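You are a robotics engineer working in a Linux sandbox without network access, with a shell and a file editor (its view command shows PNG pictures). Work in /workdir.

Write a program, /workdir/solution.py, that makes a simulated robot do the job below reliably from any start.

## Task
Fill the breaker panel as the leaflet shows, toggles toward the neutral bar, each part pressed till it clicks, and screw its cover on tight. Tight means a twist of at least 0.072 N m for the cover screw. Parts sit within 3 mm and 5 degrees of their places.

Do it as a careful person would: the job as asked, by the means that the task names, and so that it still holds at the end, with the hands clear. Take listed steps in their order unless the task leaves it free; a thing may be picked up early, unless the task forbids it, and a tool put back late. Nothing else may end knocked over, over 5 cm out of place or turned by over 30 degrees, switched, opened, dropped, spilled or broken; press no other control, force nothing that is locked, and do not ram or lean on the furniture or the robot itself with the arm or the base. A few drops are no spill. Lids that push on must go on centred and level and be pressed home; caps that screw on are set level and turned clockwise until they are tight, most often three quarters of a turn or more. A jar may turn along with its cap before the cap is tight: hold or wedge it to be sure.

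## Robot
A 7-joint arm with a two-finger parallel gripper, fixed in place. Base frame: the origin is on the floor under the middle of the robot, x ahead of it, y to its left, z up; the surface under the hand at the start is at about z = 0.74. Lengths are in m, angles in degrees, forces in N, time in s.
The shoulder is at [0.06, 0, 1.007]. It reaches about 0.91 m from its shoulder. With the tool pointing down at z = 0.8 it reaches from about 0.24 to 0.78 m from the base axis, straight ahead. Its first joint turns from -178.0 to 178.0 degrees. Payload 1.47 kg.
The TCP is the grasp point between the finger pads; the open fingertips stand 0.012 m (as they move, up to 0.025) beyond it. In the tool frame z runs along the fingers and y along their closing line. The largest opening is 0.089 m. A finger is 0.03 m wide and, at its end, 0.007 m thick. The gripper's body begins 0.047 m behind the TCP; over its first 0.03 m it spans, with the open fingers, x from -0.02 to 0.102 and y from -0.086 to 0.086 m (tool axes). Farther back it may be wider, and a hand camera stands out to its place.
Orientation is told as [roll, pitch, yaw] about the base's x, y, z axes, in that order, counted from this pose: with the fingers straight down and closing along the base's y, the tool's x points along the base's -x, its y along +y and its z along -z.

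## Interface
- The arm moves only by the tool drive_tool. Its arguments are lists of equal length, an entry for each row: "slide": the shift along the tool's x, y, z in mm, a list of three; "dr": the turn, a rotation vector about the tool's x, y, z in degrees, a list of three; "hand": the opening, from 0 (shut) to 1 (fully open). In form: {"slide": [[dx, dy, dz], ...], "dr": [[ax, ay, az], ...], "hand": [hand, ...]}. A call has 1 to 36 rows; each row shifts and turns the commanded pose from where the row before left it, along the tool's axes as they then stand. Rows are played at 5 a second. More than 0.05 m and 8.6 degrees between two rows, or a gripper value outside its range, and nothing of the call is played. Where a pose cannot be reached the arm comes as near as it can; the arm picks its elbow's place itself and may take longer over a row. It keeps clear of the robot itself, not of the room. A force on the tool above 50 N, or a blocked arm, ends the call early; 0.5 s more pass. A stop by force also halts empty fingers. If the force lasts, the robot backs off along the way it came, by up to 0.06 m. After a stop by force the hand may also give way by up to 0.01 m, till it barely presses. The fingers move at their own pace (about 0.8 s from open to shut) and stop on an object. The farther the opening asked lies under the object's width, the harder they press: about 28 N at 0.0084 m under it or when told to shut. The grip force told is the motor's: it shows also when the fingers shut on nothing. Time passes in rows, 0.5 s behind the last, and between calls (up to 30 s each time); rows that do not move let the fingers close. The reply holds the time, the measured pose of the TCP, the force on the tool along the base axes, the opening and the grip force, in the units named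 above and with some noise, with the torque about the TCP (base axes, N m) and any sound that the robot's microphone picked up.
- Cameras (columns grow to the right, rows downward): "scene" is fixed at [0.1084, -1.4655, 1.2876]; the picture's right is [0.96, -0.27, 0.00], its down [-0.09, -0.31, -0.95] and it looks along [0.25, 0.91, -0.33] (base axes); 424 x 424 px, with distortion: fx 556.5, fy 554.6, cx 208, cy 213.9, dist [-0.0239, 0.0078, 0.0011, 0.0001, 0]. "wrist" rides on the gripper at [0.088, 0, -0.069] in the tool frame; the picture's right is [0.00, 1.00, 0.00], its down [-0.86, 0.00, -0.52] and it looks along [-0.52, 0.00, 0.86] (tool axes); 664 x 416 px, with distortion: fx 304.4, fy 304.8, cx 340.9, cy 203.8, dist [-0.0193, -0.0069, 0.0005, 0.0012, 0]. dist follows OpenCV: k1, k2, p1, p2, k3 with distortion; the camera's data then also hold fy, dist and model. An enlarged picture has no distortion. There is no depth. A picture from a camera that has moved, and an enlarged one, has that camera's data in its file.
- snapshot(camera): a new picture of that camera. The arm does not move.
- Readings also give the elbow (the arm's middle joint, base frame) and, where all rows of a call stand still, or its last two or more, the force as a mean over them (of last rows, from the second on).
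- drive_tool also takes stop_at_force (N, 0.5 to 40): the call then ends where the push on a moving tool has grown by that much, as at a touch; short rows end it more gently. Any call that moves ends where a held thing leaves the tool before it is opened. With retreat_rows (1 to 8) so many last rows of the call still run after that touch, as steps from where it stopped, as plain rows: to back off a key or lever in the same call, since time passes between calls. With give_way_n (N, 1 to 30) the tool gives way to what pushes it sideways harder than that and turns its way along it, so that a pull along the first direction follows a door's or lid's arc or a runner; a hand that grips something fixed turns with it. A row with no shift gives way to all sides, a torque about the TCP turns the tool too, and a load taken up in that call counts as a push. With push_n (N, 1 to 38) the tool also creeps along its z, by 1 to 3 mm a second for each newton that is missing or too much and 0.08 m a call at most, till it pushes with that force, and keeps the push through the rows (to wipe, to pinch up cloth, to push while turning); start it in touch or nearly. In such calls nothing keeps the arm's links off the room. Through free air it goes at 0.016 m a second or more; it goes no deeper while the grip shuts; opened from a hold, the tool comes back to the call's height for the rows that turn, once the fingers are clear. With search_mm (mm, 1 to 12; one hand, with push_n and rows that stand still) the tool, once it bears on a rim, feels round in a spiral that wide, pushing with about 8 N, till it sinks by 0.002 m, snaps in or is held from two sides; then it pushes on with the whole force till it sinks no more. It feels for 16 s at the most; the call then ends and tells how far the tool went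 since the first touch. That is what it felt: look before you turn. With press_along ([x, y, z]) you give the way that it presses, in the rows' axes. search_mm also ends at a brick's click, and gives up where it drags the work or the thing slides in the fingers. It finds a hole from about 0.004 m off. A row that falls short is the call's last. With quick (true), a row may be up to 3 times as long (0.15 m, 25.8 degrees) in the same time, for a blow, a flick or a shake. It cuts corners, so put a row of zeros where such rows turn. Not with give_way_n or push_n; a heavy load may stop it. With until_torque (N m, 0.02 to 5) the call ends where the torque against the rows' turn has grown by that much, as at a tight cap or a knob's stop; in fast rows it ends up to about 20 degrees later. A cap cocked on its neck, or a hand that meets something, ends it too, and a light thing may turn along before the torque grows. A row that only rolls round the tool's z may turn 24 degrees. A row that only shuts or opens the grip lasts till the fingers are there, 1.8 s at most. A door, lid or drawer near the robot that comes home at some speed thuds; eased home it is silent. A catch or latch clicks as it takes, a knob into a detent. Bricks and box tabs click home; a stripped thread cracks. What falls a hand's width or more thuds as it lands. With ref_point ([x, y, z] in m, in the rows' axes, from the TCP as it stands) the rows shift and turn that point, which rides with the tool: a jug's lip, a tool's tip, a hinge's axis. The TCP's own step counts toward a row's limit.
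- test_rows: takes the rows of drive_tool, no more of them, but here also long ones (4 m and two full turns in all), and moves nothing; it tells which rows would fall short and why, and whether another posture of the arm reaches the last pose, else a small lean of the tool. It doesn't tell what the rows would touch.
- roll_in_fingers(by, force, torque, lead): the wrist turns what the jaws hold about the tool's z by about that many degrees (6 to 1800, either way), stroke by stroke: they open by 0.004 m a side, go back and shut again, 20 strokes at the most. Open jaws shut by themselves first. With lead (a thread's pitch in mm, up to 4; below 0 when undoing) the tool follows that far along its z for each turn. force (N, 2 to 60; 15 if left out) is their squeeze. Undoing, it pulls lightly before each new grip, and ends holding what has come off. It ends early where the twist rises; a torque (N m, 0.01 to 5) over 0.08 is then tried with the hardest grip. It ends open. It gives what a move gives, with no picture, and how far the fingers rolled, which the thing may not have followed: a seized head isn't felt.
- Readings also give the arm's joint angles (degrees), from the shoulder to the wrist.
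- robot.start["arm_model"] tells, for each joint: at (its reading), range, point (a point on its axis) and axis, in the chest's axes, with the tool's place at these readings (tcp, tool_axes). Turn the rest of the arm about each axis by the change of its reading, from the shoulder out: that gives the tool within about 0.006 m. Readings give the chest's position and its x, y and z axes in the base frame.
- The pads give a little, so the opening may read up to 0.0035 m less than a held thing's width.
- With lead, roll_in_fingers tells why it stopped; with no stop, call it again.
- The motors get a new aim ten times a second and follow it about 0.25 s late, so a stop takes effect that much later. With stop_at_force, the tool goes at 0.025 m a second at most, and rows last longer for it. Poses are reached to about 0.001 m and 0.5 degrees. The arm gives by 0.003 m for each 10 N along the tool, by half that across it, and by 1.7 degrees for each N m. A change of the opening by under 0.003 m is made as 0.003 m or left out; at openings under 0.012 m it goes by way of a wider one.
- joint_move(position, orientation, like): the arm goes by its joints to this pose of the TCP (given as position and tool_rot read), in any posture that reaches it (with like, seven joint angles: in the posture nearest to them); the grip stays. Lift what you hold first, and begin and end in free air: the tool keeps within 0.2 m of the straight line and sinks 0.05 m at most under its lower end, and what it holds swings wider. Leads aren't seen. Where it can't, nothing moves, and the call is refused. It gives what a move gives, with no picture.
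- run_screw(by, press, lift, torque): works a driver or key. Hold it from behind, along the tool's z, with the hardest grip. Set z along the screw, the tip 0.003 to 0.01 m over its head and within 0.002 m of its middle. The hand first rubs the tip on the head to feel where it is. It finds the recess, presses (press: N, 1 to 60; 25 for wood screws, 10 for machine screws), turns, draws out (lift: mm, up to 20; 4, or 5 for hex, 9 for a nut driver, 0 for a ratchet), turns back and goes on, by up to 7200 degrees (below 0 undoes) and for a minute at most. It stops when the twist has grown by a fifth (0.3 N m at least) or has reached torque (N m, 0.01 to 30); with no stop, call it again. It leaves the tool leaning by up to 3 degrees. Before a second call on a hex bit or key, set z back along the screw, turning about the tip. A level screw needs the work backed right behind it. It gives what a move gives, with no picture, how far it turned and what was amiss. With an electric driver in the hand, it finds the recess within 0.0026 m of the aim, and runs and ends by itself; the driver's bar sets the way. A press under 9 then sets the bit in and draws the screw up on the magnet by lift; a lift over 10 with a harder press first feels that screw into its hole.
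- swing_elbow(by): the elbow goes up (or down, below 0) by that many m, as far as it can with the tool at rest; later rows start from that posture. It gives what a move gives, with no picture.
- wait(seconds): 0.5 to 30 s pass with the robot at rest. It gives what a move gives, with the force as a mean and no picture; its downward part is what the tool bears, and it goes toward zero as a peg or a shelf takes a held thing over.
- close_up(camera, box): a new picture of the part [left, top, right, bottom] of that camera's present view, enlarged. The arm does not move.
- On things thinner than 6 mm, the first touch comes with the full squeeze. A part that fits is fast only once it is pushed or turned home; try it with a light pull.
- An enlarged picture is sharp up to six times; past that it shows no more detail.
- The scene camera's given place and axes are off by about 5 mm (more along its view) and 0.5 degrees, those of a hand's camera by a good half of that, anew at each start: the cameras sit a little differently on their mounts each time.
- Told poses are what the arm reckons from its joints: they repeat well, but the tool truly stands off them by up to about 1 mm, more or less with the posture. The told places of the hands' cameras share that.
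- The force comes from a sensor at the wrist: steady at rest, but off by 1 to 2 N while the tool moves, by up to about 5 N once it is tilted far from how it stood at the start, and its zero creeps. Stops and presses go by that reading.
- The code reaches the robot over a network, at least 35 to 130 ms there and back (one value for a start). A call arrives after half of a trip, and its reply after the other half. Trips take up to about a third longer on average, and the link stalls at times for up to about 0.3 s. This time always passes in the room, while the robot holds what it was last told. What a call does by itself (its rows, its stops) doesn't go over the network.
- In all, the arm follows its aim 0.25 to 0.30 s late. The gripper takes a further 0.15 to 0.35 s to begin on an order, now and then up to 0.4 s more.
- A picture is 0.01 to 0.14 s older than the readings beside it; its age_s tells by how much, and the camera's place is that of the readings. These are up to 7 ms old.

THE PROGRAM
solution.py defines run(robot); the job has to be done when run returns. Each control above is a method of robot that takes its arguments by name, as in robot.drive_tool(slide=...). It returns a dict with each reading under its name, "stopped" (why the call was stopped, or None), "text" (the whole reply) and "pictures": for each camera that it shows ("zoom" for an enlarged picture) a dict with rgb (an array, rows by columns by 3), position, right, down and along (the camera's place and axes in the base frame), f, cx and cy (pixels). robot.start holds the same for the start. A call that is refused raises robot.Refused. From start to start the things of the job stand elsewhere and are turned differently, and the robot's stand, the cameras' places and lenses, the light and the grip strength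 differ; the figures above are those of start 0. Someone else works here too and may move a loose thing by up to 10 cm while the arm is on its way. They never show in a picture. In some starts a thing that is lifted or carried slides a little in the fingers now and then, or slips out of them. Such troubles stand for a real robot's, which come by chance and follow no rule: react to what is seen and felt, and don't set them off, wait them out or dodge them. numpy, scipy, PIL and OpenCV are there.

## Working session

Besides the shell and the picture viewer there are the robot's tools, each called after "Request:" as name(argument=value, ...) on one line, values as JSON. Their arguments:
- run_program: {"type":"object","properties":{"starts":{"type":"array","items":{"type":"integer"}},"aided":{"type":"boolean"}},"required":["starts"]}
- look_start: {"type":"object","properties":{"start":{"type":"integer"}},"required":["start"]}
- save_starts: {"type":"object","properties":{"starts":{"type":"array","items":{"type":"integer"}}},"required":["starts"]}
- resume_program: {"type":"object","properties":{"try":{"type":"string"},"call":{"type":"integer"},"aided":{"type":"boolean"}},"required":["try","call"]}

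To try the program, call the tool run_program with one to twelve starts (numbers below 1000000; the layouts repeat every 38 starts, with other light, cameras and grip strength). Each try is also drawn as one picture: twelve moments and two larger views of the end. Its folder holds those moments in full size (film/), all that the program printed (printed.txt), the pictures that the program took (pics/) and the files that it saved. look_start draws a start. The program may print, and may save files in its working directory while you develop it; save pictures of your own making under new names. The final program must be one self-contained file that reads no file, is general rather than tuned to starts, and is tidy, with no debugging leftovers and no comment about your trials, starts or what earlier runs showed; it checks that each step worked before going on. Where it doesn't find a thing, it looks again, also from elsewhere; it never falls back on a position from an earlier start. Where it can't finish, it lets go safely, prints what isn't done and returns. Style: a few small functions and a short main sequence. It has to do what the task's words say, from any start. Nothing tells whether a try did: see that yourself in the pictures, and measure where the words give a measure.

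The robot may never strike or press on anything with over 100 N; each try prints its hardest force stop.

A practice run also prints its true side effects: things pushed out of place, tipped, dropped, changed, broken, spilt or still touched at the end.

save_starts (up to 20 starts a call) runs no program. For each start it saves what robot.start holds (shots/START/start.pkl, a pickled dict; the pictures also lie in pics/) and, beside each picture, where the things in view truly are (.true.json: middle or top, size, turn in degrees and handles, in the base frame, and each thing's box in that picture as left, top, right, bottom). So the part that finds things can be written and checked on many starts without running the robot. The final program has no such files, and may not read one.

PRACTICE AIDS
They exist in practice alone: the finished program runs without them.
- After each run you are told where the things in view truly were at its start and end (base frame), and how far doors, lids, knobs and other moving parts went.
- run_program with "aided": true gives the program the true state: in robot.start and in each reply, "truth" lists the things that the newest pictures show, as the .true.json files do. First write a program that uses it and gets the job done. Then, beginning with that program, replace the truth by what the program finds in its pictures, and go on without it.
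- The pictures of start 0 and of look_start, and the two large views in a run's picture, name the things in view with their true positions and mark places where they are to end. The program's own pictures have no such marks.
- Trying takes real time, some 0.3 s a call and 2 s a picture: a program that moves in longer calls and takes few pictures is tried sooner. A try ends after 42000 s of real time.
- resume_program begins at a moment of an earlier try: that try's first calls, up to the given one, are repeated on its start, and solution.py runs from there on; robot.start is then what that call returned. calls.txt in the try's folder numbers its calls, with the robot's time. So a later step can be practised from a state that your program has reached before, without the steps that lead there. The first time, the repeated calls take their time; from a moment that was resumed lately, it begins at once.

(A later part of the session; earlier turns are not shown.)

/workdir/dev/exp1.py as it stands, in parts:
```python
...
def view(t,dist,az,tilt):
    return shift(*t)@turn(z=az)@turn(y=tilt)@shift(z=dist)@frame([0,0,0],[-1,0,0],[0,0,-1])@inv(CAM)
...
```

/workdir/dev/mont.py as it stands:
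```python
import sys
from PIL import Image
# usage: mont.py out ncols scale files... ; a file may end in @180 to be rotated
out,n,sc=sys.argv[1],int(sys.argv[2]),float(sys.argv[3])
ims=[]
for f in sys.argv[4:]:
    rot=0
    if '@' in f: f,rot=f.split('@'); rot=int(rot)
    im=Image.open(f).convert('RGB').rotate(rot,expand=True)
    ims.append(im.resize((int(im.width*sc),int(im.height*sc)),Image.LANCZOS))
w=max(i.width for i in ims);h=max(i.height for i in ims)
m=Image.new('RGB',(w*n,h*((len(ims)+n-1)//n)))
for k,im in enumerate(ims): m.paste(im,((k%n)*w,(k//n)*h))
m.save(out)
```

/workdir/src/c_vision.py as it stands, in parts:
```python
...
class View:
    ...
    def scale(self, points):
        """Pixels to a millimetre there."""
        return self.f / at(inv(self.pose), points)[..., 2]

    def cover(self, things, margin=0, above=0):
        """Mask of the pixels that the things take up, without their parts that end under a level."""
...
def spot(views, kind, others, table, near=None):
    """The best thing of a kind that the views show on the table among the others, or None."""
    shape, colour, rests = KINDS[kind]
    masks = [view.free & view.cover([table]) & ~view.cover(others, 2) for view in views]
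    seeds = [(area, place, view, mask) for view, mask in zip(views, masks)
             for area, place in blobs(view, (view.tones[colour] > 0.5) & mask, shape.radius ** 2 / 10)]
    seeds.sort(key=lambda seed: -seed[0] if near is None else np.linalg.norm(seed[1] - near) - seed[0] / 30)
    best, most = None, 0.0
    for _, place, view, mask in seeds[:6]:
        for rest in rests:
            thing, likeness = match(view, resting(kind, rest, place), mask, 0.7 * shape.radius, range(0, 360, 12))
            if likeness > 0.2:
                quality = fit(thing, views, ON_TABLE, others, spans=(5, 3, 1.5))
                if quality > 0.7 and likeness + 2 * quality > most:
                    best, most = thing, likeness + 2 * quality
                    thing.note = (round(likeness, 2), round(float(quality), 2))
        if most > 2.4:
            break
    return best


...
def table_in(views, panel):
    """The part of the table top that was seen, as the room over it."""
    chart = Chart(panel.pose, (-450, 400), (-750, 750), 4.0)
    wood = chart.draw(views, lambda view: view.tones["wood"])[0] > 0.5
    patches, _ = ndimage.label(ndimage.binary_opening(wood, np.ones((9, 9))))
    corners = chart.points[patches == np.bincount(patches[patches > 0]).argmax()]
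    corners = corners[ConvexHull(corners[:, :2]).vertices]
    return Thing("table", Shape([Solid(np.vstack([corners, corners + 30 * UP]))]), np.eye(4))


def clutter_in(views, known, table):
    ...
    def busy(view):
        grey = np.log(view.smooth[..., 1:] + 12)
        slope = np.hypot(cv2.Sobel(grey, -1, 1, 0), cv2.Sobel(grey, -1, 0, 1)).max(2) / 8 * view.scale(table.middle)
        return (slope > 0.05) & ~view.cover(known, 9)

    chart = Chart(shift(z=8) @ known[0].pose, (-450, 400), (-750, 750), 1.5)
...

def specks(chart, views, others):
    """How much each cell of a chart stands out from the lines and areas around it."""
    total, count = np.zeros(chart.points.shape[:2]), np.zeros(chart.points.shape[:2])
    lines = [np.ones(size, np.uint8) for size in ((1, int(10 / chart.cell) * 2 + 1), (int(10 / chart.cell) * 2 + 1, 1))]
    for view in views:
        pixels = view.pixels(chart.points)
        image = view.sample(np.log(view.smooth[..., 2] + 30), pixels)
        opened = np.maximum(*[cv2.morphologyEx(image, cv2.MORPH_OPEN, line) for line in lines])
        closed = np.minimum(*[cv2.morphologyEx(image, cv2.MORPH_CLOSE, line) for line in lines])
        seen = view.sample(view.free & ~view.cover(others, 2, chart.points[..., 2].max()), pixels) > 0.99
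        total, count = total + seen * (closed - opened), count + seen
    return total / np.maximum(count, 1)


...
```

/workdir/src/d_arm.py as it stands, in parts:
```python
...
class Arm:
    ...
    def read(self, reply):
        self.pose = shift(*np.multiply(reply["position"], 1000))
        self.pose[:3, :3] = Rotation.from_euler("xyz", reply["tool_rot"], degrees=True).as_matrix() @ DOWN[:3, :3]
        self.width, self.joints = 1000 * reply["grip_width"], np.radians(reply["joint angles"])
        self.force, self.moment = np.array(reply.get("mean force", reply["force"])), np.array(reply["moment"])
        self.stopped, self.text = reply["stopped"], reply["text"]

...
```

View /tmp/a.png

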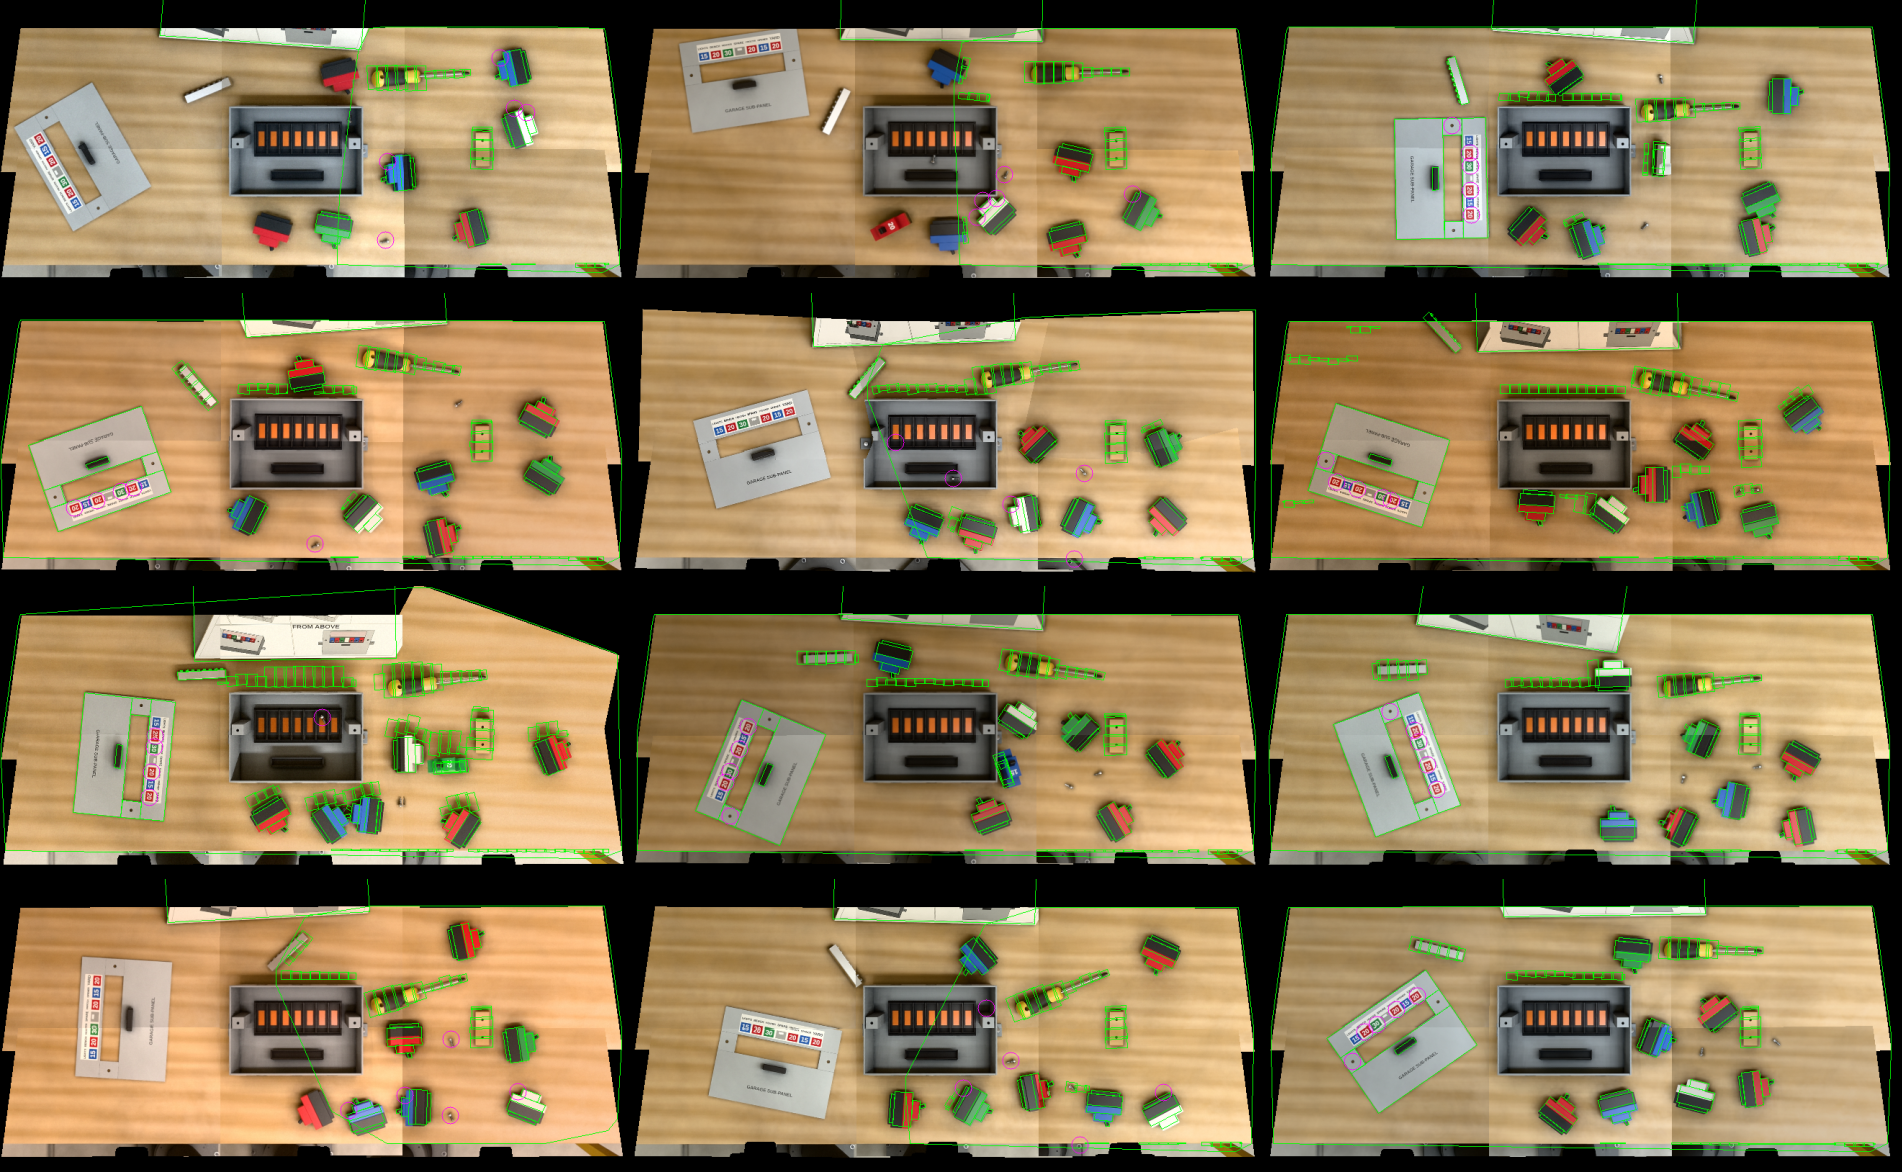

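```bash
cd /workdir; python3 - <<'EOF'
p='/workdir/src/c_vision.py'; s=open(p).read()
s=s.replace('''    patches, _ = ndimage.label(ndimage.binary_opening(wood, np.ones((9, 9))))
    corners = chart.points[patches == np.bincount(patches[patches > 0]).argmax()]
''','''    corners = chart.points[ndimage.binary_opening(wood, np.ones((16, 16)))]
''')
s=s.replace('''        grey = np.log(view.smooth[..., 1:] + 12)
        slope = np.hypot(cv2.Sobel(grey, -1, 1, 0), cv2.Sobel(grey, -1, 0, 1)).max(2) / 8 * view.scale(table.middle)
        return (slope > 0.05) & ~view.cover(known, 9)
''','''        grey = np.log(view.smooth[..., 1] + 40)
        return (np.abs(grey - cv2.GaussianBlur(grey, (0, 0), 2)) > 0.028) & ~view.cover(known, 8)
''')
s=s.replace("if quality > 0.7 and likeness + 2 * quality > most:","if quality > 0.5 and likeness + 2 * quality > most:").replace("best, most = None, 0.0","best, most = None, 1.6").replace("if quality > 0.5 and likeness + 2","if likeness + 2").replace("if most > 2.4","if most > 2.2")
s=s.replace("def specks(chart, views, others):","def specks(chart, views, others, above=0):").replace("view.cover(others, 2, chart.points[..., 2].max())","view.cover(others, 2, above)")
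open(p,'w').write(s)
EOF
python3 dev/t_spot.py 4 8 9 11 12 13 > /tmp/1.txt; cp /tmp/a.png /tmp/b.png; python3 dev/t_spot.py 14 15 16 17 18 19 >> /tmp/1.txt; cat /tmp/1.txt;  python3 dev/mont.py /tmp/a.png 1 1 /tmp/b.png /tmp/a.png
```

```text
4 9.6 [201.  77.   0.] c0.54/1.00^ r0.86/0.80 r0.81/0.83 r0.81/0.88 b0.81/0.83 b0.82/0.81 g0.84/0.83 w0.85/0.84 b0.77/0.64 3 [1, 1, 1, 0, 1, 1, 1, 1, 2, 3]
    specks ['0.41', '0.31*', '0.24', '0.23', '0.23']
8 9.4 [206. -19.   0.] c0.82/1.00^ r0.76/0.81 r0.62/0.83^ r0.74/0.86 b0.84/0.79 b0.86/0.90 g0.83/0.90 w0.77/0.78 b0.76/0.64 3 [1, 1, 1, 0, 1, 1, 1, 0, 2]
    specks ['0.32*', '0.30', '0.27', '0.23', '0.23']
9 8.5 [214. -55.   0.] c0.71/1.00^ r0.81/0.94 r0.81/0.87 r0.84/0.78 b0.86/0.93 b0.82/0.88 g0.87/0.91 w0.74/0.82^ b0.71/0.73 4 [1, 1, 1, 0, 1, 1, 1, 1, 1]
    specks ['0.29', '0.27', '0.24', '0.24*', '0.23']
11 9.3 [ 212. -100.    0.] c0.76/0.99^ r0.83/0.90 r0.73/0.81 r0.79/0.89 b0.80/0.84 b0.74/0.85 g0.76/0.81 w0.90/0.84 b0.74/0.62 2 [0, 1, 1, 1, 0, 1, 1, 2, 1]
    specks ['0.44*', '0.36*', '0.22', '0.22', '0.20']
12 6.6 [185.  37.   0.] c0.59/1.00^ r0.68/0.83 r0.85/0.90 r0.77/0.86 b0.78/0.83 b0.81/0.92 g0.79/0.92 w0.52/0.87 b0.67/0.77 2 [2, 1, 1, 1, 1, 1, 1, 2, 2]
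    specks ['0.28*', '0.24', '0.24', '0.22', '0.21']
13 9.9 [171. -25.   0.] c0.73/1.00^ r0.69/0.88 r0.67/0.85 r0.77/0.80 b0.77/0.84 b0.85/0.87 g0.82/0.91 w0.82/0.87 b0.55/0.82 2 [1, 1, 1, 0, 1, 1, 1, 2, 2]
    specks ['0.35*', '0.33*', '0.23', '0.19', '0.17']
14 11.2 [136.   5.   0.] c0.60/0.95^ r0.75/0.90 r0.80/0.86 r0.76/0.94 b0.75/0.85 b0.80/0.85 g0.56/0.79^ w0.67/0.86 b0.75/0.91 3 [1, 1, 0, 1, 1, 1, 0, 2, 2, 3]
    specks ['0.29*', '0.29', '0.26', '0.21', '0.19']
15 11.5 [210. -19.   0.] c0.78/0.99^ r0.79/0.88 r0.76/0.76 r0.83/0.84 b0.82/0.84 b0.62/0.74^ g0.75/0.86 w0.72/0.82 b0.80/0.65 2 [1, 1, 1, 1, 0, 0, 1, 1, 2, 3]
    specks ['0.34*', '0.32', '0.30*', '0.17', '0.17']
16 15.0 [181. 102.   0.] c0.71/1.00^ r0.80/0.83 r0.71/0.83 r0.77/0.73 b0.81/0.91 b0.67/0.74 g0.75/0.85 w0.86/0.72 b0.79/0.70 3 [1, 1, 1, 0, 0, 0, 1, 1, 2, 2]
    specks ['0.30', '0.27', '0.25', '0.23*', '0.21']
17 11.5 [210.  60.   0.] c0.61/1.00^ r0.74/0.80 r0.80/0.79 r0.79/0.81 b0.52/0.85 b0.47/0.82 g0.76/0.83 w0.81/0.83 b0.76/0.54 4 [1, 1, 1, 1, 1, 1, 1, 2, 2]
    specks ['0.31*', '0.30', '0.23*', '0.23', '0.23']
18 9.9 [201.  -5.   0.] c0.80/1.00^ r0.69/0.85 r0.83/0.81 r0.81/0.83 b0.80/0.74 b0.83/0.89 g0.86/0.90 w0.88/0.88 b0.72/0.63 2 [1, 1, 0, 0, 1, 0, 1, 1, 3, 3]
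    specks ['0.39', '0.37', '0.34*', '0.32*', '0.27']
19 12.8 [214. -80.   0.] c0.66/1.00^ r0.81/0.82 r0.88/0.90 r0.78/0.92 b0.84/0.82 b0.84/0.85 g0.81/0.82 w0.79/0.84 b0.79/0.62 3 [1, 0, 1, 1, 1, 1, 0, 0, 1]
    specks ['0.30', '0.24*', '0.22*', '0.21', '0.21']
```

View /tmp/a.png

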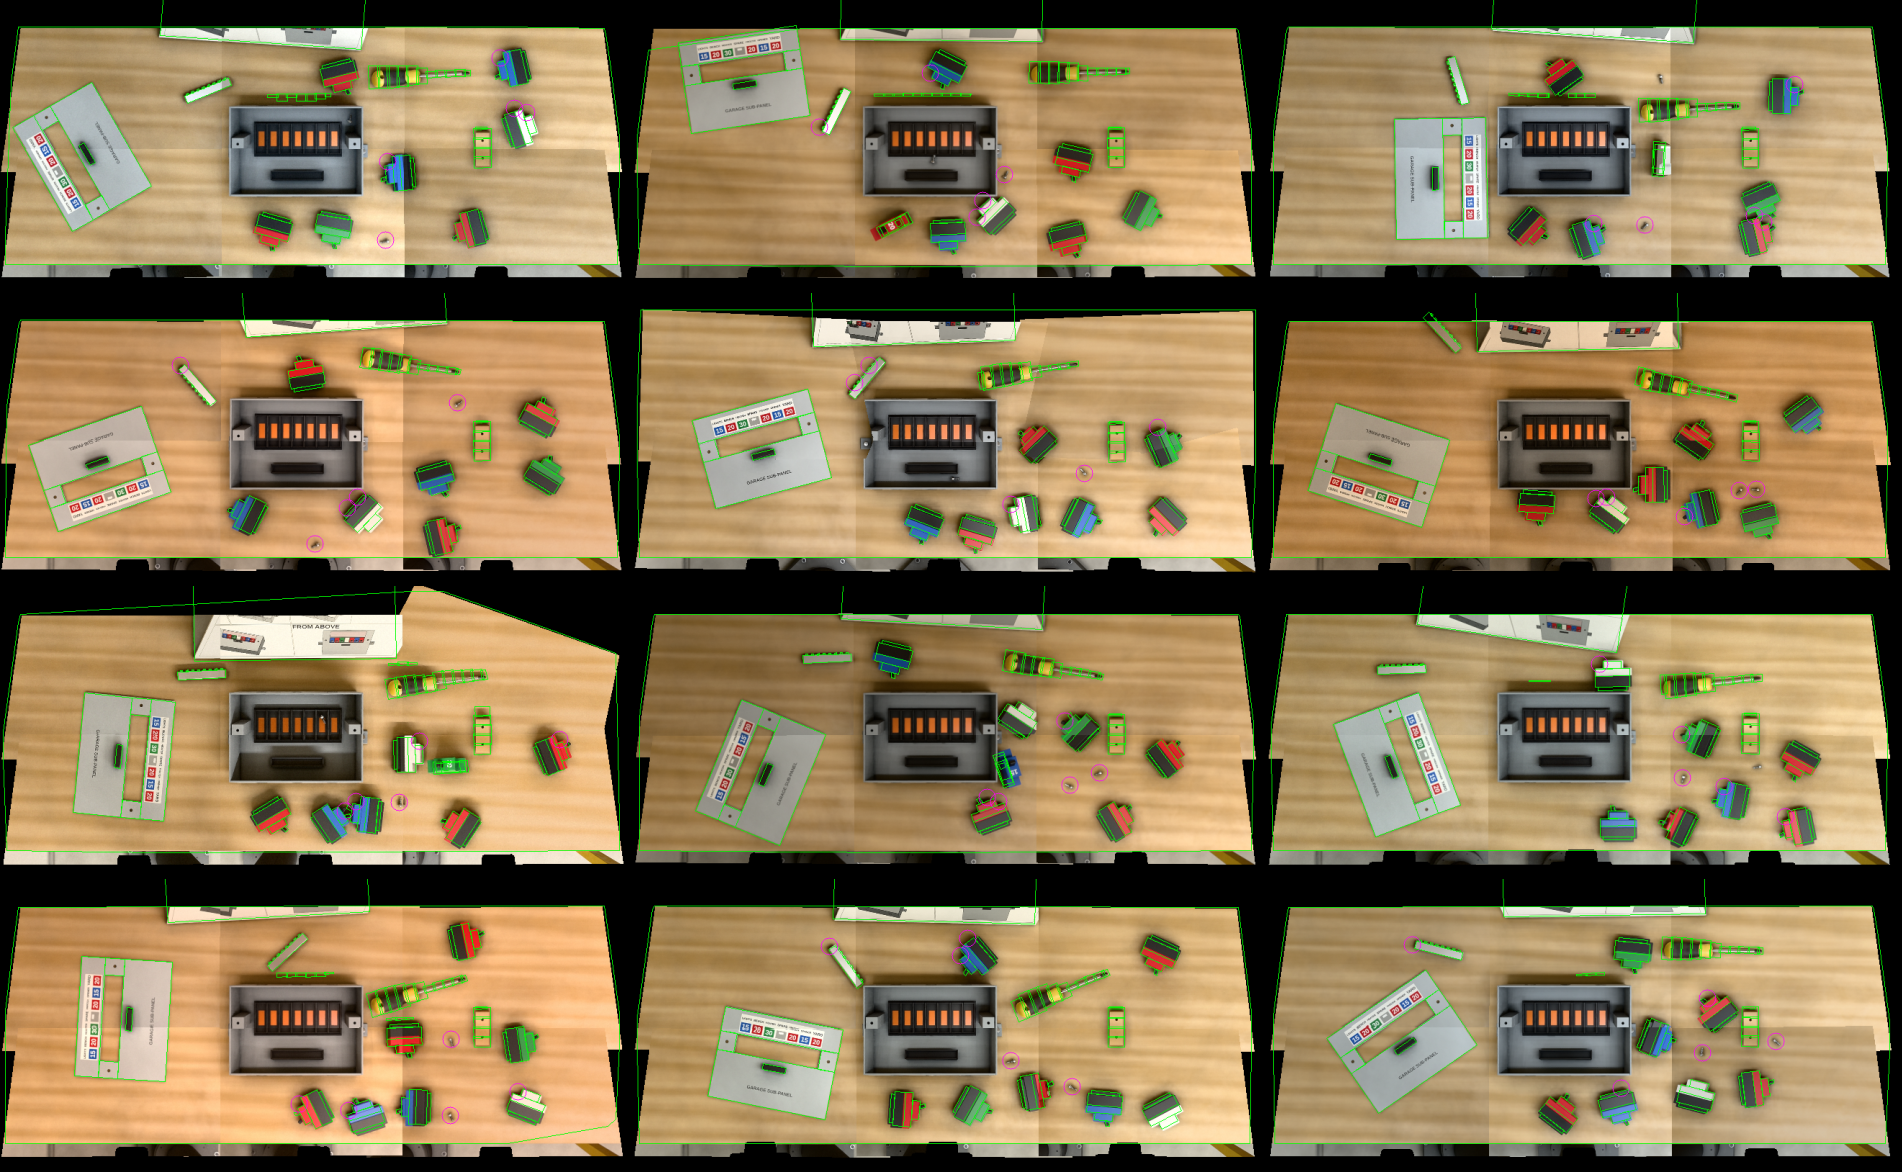

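```bash
cd /workdir; ls; ls src dev runs; wc -l src/*.py; cat build.sh
```

```text
__pycache__
build.sh
dev
pics
runs
shots
solution.py
src
start0
dev:
arm1.py
base0.py
calib.pkl
exp0.py
exp1.py
kin0.py
lib.py
look0.py
meas1.py
meas2.py
mont.py
panels.pkl
scenes.pkl
survey.py
t_panel.py
t_spot.py
util.py
x.py

runs:
002_start1
003_start0
004_start4
005_start9
006_start0
007_start9
008_start9
009_start9
010_start9
011_start9
012_start9
013_start9
014_start9
015_start9
016_start9
017_start14
017_start4
018_start14
019_start0
019_start1
019_start10
019_start12
019_start14
019_start2
019_start3
019_start4
019_start5
019_start6
019_start7
019_start8
020_start11
020_start12
020_start13
020_start14
020_start15
020_start16
020_start17
020_start18
020_start19
020_start4
020_start8
020_start9

src:
a_geom.py
b_shapes.py
c_vision.py
d_arm.py
e_bench.py
   94 src/a_geom.py
  189 src/b_shapes.py
  366 src/c_vision.py
  138 src/d_arm.py
   72 src/e_bench.py
  859 total
#!/bin/sh
# build.sh [extra files]: concatenates src/*.py and the extras into solution.py
cat src/*.py "$@" > solution.py
python3 -m py_compile solution.py
```

```bash
cd /workdir; cat src/a_geom.py src/b_shapes.py
```

```text
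"""Fills a breaker panel as its leaflet shows and screws the cover on.

Lengths are in millimetres, angles in degrees; a pose is a 4x4 matrix in the base frame.
"""
import collections
import functools
import itertools

import cv2
import numpy as np
from scipy import ndimage
from scipy.optimize import least_squares
from scipy.spatial import ConvexHull
from scipy.spatial.transform import Rotation

TABLE = 740.0
UP = np.array([0.0, 0.0, 1.0])


class Trouble(Exception):
    """A step did not work."""


# ---------------------------------------------------------------- geometry

def unit(v):
    return np.asarray(v, float) / np.linalg.norm(v)


def cross(a, b):
    return a[..., [1, 2, 0]] * b[..., [2, 0, 1]] - a[..., [2, 0, 1]] * b[..., [1, 2, 0]]


def shift(x=0.0, y=0.0, z=0.0):
    T = np.eye(4)
    T[:3, 3] = x, y, z
    return T


def turn(x=0.0, y=0.0, z=0.0):
    """The pose turned by a rotation vector."""
    T = np.eye(4)
    T[:3, :3] = cv2.Rodrigues(np.radians([float(x), float(y), float(z)]))[0]
    return T


def motion(six):
    return shift(*six[:3]) @ turn(*six[3:])


def frame(origin, y, z):
    """The pose at origin with its z axis along z and its y axis nearest to y."""
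    T = shift(*origin)
    T[:3, 2] = unit(z)
    T[:3, 0] = unit(np.cross(y, z))
    T[:3, 1] = np.cross(T[:3, 2], T[:3, 0])
    return T


def inv(T):
    return np.linalg.inv(T)


def at(T, points):
    return np.asarray(points, float) @ T[:3, :3].T + T[:3, 3]


def rotvec(T):
    return np.degrees(Rotation.from_matrix(T[:3, :3]).as_rotvec())


def heading(v):
    return np.degrees(np.arctan2(v[1], v[0]))


def gap(A, B):
    """Distance and angle between two poses."""
    return np.linalg.norm(A[:3, 3] - B[:3, 3]), np.linalg.norm(rotvec(inv(A) @ B))


def between(A, B, step=40.0, angle=8.0):
    """Poses on the straight way from A (left out) to B."""
    length, swing = gap(A, B)
    n = max(1, int(np.ceil(max(length / step, swing / angle))))
    spin, way = rotvec(inv(A) @ B), B[:3, 3] - A[:3, 3]
    return [shift(*way * k / n) @ A @ turn(*spin * k / n) for k in range(1, n + 1)]


DOWN = turn(y=180)


def tip_reach(width):
    """How far the fingertips stand beyond the TCP at an opening."""
    return np.sqrt(55.0 ** 2 - (width / 2 - 9.0) ** 2) - 30.0


# ---------------------------------------------------------------- shapes

def pieces(lines, length):
    """Cuts lines into pieces; gives their middles, half lengths as vectors and line numbers."""
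    way = lines[:, 1] - lines[:, 0]
    count = np.ceil(np.linalg.norm(way, axis=1) / length).astype(int)
    line = np.repeat(np.arange(len(lines)), count)
    part = (np.concatenate([np.arange(n) for n in count]) + 0.5) / count[line]
    return lines[line, 0] + way[line] * part[:, None], way[line] / count[line, None] / 2, line


class Solid:
    """A convex body with its face planes and its edges."""

    def __init__(self, corners, dark=False):
        self.corners, self.dark = np.array(corners, float), dark
        hull = ConvexHull(self.corners)
        self.planes = np.unique(hull.equations.round(5), axis=0)
        ends, normals = [], []
        for i, neighbours in enumerate(hull.neighbors):
            for k, j in enumerate(neighbours):
                if j > i and hull.equations[i, :3] @ hull.equations[j, :3] < 0.9999:
                    ends.append(self.corners[np.delete(hull.simplices[i], k)])
                    normals.append(hull.equations[[i, j], :3])
        self.ends, self.normals = np.array(ends), np.array(normals)
        self.points = np.vstack([self.corners, pieces(self.ends, 6)[0]])


class Shape:
    """Solids, and the lines to look for if these are not the solids' own edges."""

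    def __init__(self, solids, lines=None):
        self.solids, self.lines = solids, None if lines is None else np.array(lines, float)
        self.corners = np.vstack([s.corners for s in solids])
        self.middle = (self.corners.min(0) + self.corners.max(0)) / 2
        self.radius = np.linalg.norm(self.corners - self.middle, axis=1).max()
        self.planes = np.vstack([s.planes for s in solids])
        self.firsts = np.cumsum([0] + [len(s.planes) for s in solids[:-1]])
        self.ends = np.vstack([s.ends for s in solids])
        self.normals = np.vstack([s.normals for s in solids])
        self.points = np.vstack([s.points for s in solids])

    def distance(self, points):
        """How far each point lies outside, at least."""
        heights = points @ self.planes[:, :3].T + self.planes[:, 3]
        return np.maximum.reduceat(heights, self.firsts, axis=1).min(1)

    def hides(self, points, eye):
        """Which points the eye cannot see because of this shape."""
        height = points @ self.planes[:, :3].T + self.planes[:, 3] + 0.25
        rise = (eye - points) @ self.planes[:, :3].T + 1e-9
        enter = np.maximum.reduceat(np.where(rise < 0, -height / rise, 0), self.firsts, axis=1)
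        leave = np.minimum.reduceat(np.where(rise > 0, -height / rise, 1), self.firsts, axis=1)
        return (np.maximum(enter, 0) < np.minimum(leave, 1)).any(1)

    def outline(self, eye):
        """The lines that show from the eye: creases and contours."""
        if self.lines is not None:
            return self.lines
        facing = np.einsum("efk,ek->ef", self.normals, eye - self.ends[:, 0]) > 0
        crease = (self.normals[:, 0] * self.normals[:, 1]).sum(1) < 0.8
        return self.ends[(facing[:, 0] != facing[:, 1]) | (facing[:, 0] & crease)]


def cuboid(x, y, z, dark=False):
    """Each extent is a pair of limits, or one number for as much to either side."""
    return Solid(list(itertools.product(*[(-e, e) if np.isscalar(e) else e for e in (x, y, z)])), dark)


def ring(radius, z, x=0.0, y=0.0, n=16):
    angles = np.arange(n) * 2 * np.pi / n
    return np.c_[x + radius * np.cos(angles), y + radius * np.sin(angles), np.full(n, z)]


def lathe(*profile, n=16):
    return Solid(np.vstack([ring(radius, z, n=n) for radius, z in profile]))


def loop(corners):
    return list(zip(corners, np.roll(corners, 1, axis=0)))


def rectangle(x, y, z):
    return np.array([[x[0], y[0], z], [x[1], y[0], z], [x[1], y[1], z], [x[0], y[1], z]], float)


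# The panel's frame lies on the table under the middle socket: x away from the neutral bar, y along the row.
LEAFLET_ORDER = ("blue", "red", "green", "white", "red", "blue", "red")
SLOTS = 25.4 * np.arange(3, -4, -1)
FLOOR, SOCKET, RIM, LID, POST, TROUGH = 4.0, 6.5, 52.0, 55.0, 109.0, -78.0
CONTACTS = [rectangle((-15, 15), (y - 6, y + 6), SOCKET) for y in SLOTS]
PANEL = Shape(
    [cuboid((-120, -117), 125, (0, RIM)), cuboid((67, 70), 125, (0, RIM)),
     cuboid((-120, 70), (122, 125), (0, RIM)), cuboid((-120, 70), (-125, -122), (0, RIM)),
     cuboid(11, (98, 122), (0, RIM)), cuboid(11, (-122, -98), (0, RIM)),
     cuboid((-120, 70), 125, (0, FLOOR)), cuboid(34, 90, (0, SOCKET - 0.1)),
     cuboid((30.5, 33.5), 90, (0, 11.5)), cuboid((-33.5, -30.5), 90, (0, 11.5)),
     *[cuboid(33, (y - 2, y + 2), (0, 11.5)) for y in 25.4 * np.arange(-3.5, 4)],
     cuboid((TROUGH - 9.5, TROUGH + 9.5), 53.5, (0, 22.5)),
     cuboid((-36, -14), (125, 146), (0, 12)), cuboid((-36, -14), (-146, -125), (0, 12))],
    [line for corners in CONTACTS + [rectangle((-11, 11), (y - 11, y + 11), RIM) for y in (POST, -POST)]
     for line in loop(corners)])

# The cover's frame is the panel's when it is on, lifted to the rim.
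LABELS = [rectangle((27.5, 44), (y - 10.7, y + 10.7), 3.1) for y in SLOTS]
HANDLE = -37.0
COVER = Shape(
    [cuboid((-120, -20), 125, (0, 3)), cuboid((20, 70), 125, (0, 3)),
     cuboid(20, (89.7, 125), (0, 3)), cuboid(20, (-125, -89.7), (0, 3)),
     cuboid((HANDLE - 6, HANDLE + 6), 24, (3, 21), dark=True)],
    [line for corners in LABELS + [rectangle((-119.7, 70), (-124.8, 124.8), 3),
                                   rectangle((-20, 20), (-89.7, 89.7), 3)]
     for line in loop(corners)])

# A breaker stands on its frame's origin as in the panel, its toggle toward -x.
BLANK = Shape([cuboid(30, 10, (0, 7), dark=True), cuboid(36, 12.3, (7, 30), dark=True),
               cuboid(36, 12.3, (30, 45)), cuboid(19, 12.3, (45, 60.5))])
BREAKER = Shape(BLANK.solids + [Solid([[x + lean, y, z] for x in (-11.5, -4) for y in (-6, 6)
                                       for lean, z in ((0, 61), (-3, 71.5))], dark=True)])
STUDS = [np.array([0, y, 9.5]) for y in 12.0 * np.arange(-3.5, 4)]
BAR = Shape([cuboid(6, 50, 8)] + [Solid(np.vstack([ring(2.7, z, y=y, n=8) for z in (8, 11)])) for _, y, _ in STUDS])
# A screw's frame lies in the middle of its head, the shank along -z.
SCREW = Shape([lathe((4.5, -2), (4.5, 0.8), (3.5, 2)), lathe((1.6, -16), (2.4, -15.2), (2.4, -2))])
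LEAFLET = Shape([Solid([[x, y, z] for y in (-210, 210) for x, z in ((0, 0), (153, 265), (158, 265), (193, 0))])],
                loop(np.array([[0, -210, 1], [0, 210, 1], [153, 210, 265], [153, -210, 265]])))

Kind = collections.namedtuple("Kind", "shape colour rests")
UPRIGHT, ON_SIDE = [np.eye(4)], [turn(x=90), turn(x=-90)]
KINDS = {"leaflet": Kind(LEAFLET, "white", UPRIGHT), "cover": Kind(COVER, "white", UPRIGHT),
         **{colour: Kind(BREAKER, colour, UPRIGHT + ON_SIDE) for colour in ("red", "blue", "green")},
         "white": Kind(BLANK, "white", UPRIGHT + ON_SIDE[:1]),
         "bar": Kind(BAR, "white", UPRIGHT + [turn(y=90)]),
         "screw": Kind(SCREW, "white", [turn(y=80)])}
WRIST = Shape([lathe((30, -55), (55, -25), (55, 25), (30, 55), n=6)])


@functools.lru_cache(maxsize=None)
def hand_shape(opening):
    """The gripper with its camera and the last link, in the tool frame."""
    half, tip = opening / 2, tip_reach(opening)
    solids = [Solid([[x * s, y, z] for s in (1, -1) for y in (53, -53) for x, z in ((24, -43), (38, -150))]),
              cuboid((-58, -30), 20, (-122, -78)), lathe((45, -150), (45, -295), n=8),
              Solid([[x, y, z] for y in (14, -14) for x, z in ((74, -78), (95, -58), (108, -85), (35, -128))])]
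    for s in (1, -1):
        link = ((half, tip - 50), (half + 17, tip - 38), (56 + 0.74 * half, -32 - 0.66 * half), (50, -92))
        solids += [cuboid(16, sorted((s * half, s * (half + 7))), (tip - 10, tip)),
                   cuboid(16, sorted((s * half, s * (half + 14))), (tip - 50, tip - 10)),
                   Solid([[x, s * y, z] for x in (8, -8) for y, z in link])]
    return Shape(solids)


class Thing:
    def __init__(self, kind, shape, pose):
        self.kind, self.shape, self.pose = kind, shape, pose

    @property
    def middle(self):
        return at(self.pose, self.shape.middle)

    def moved(self, by):
        return Thing(self.kind, self.shape, by @ self.pose)

    def turned(self, angle):
        return self.moved(shift(*self.middle) @ turn(z=angle) @ shift(*-self.middle))


def resting(kind, rest, place):
    """A thing that lies turned by rest, its middle over the place."""
    shape = KINDS[kind].shape
    lowest = np.r_[at(rest, shape.middle)[:2], at(rest, shape.corners)[:, 2].min()]
    return Thing(kind, shape, shift(*place - lowest) @ rest)


def hand_at(pose, opening):
    return Thing("hand", hand_shape(round(opening)), pose)


def clearance(mover, obstacles, enough=30.0):
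    """The least gap between a thing and the table or the obstacles, if it is less than enough."""
    points = at(mover.pose, mover.shape.points)
    least = min(enough, points[:, 2].min() - TABLE)
    for other in obstacles:
        near = np.linalg.norm(points - other.middle, axis=1) < other.shape.radius + enough
        if near.any():
            least = min(least, other.shape.distance(at(inv(other.pose), points[near])).min(),
                        mover.shape.distance(at(inv(mover.pose) @ other.pose, other.shape.corners)).min())
    return least
```

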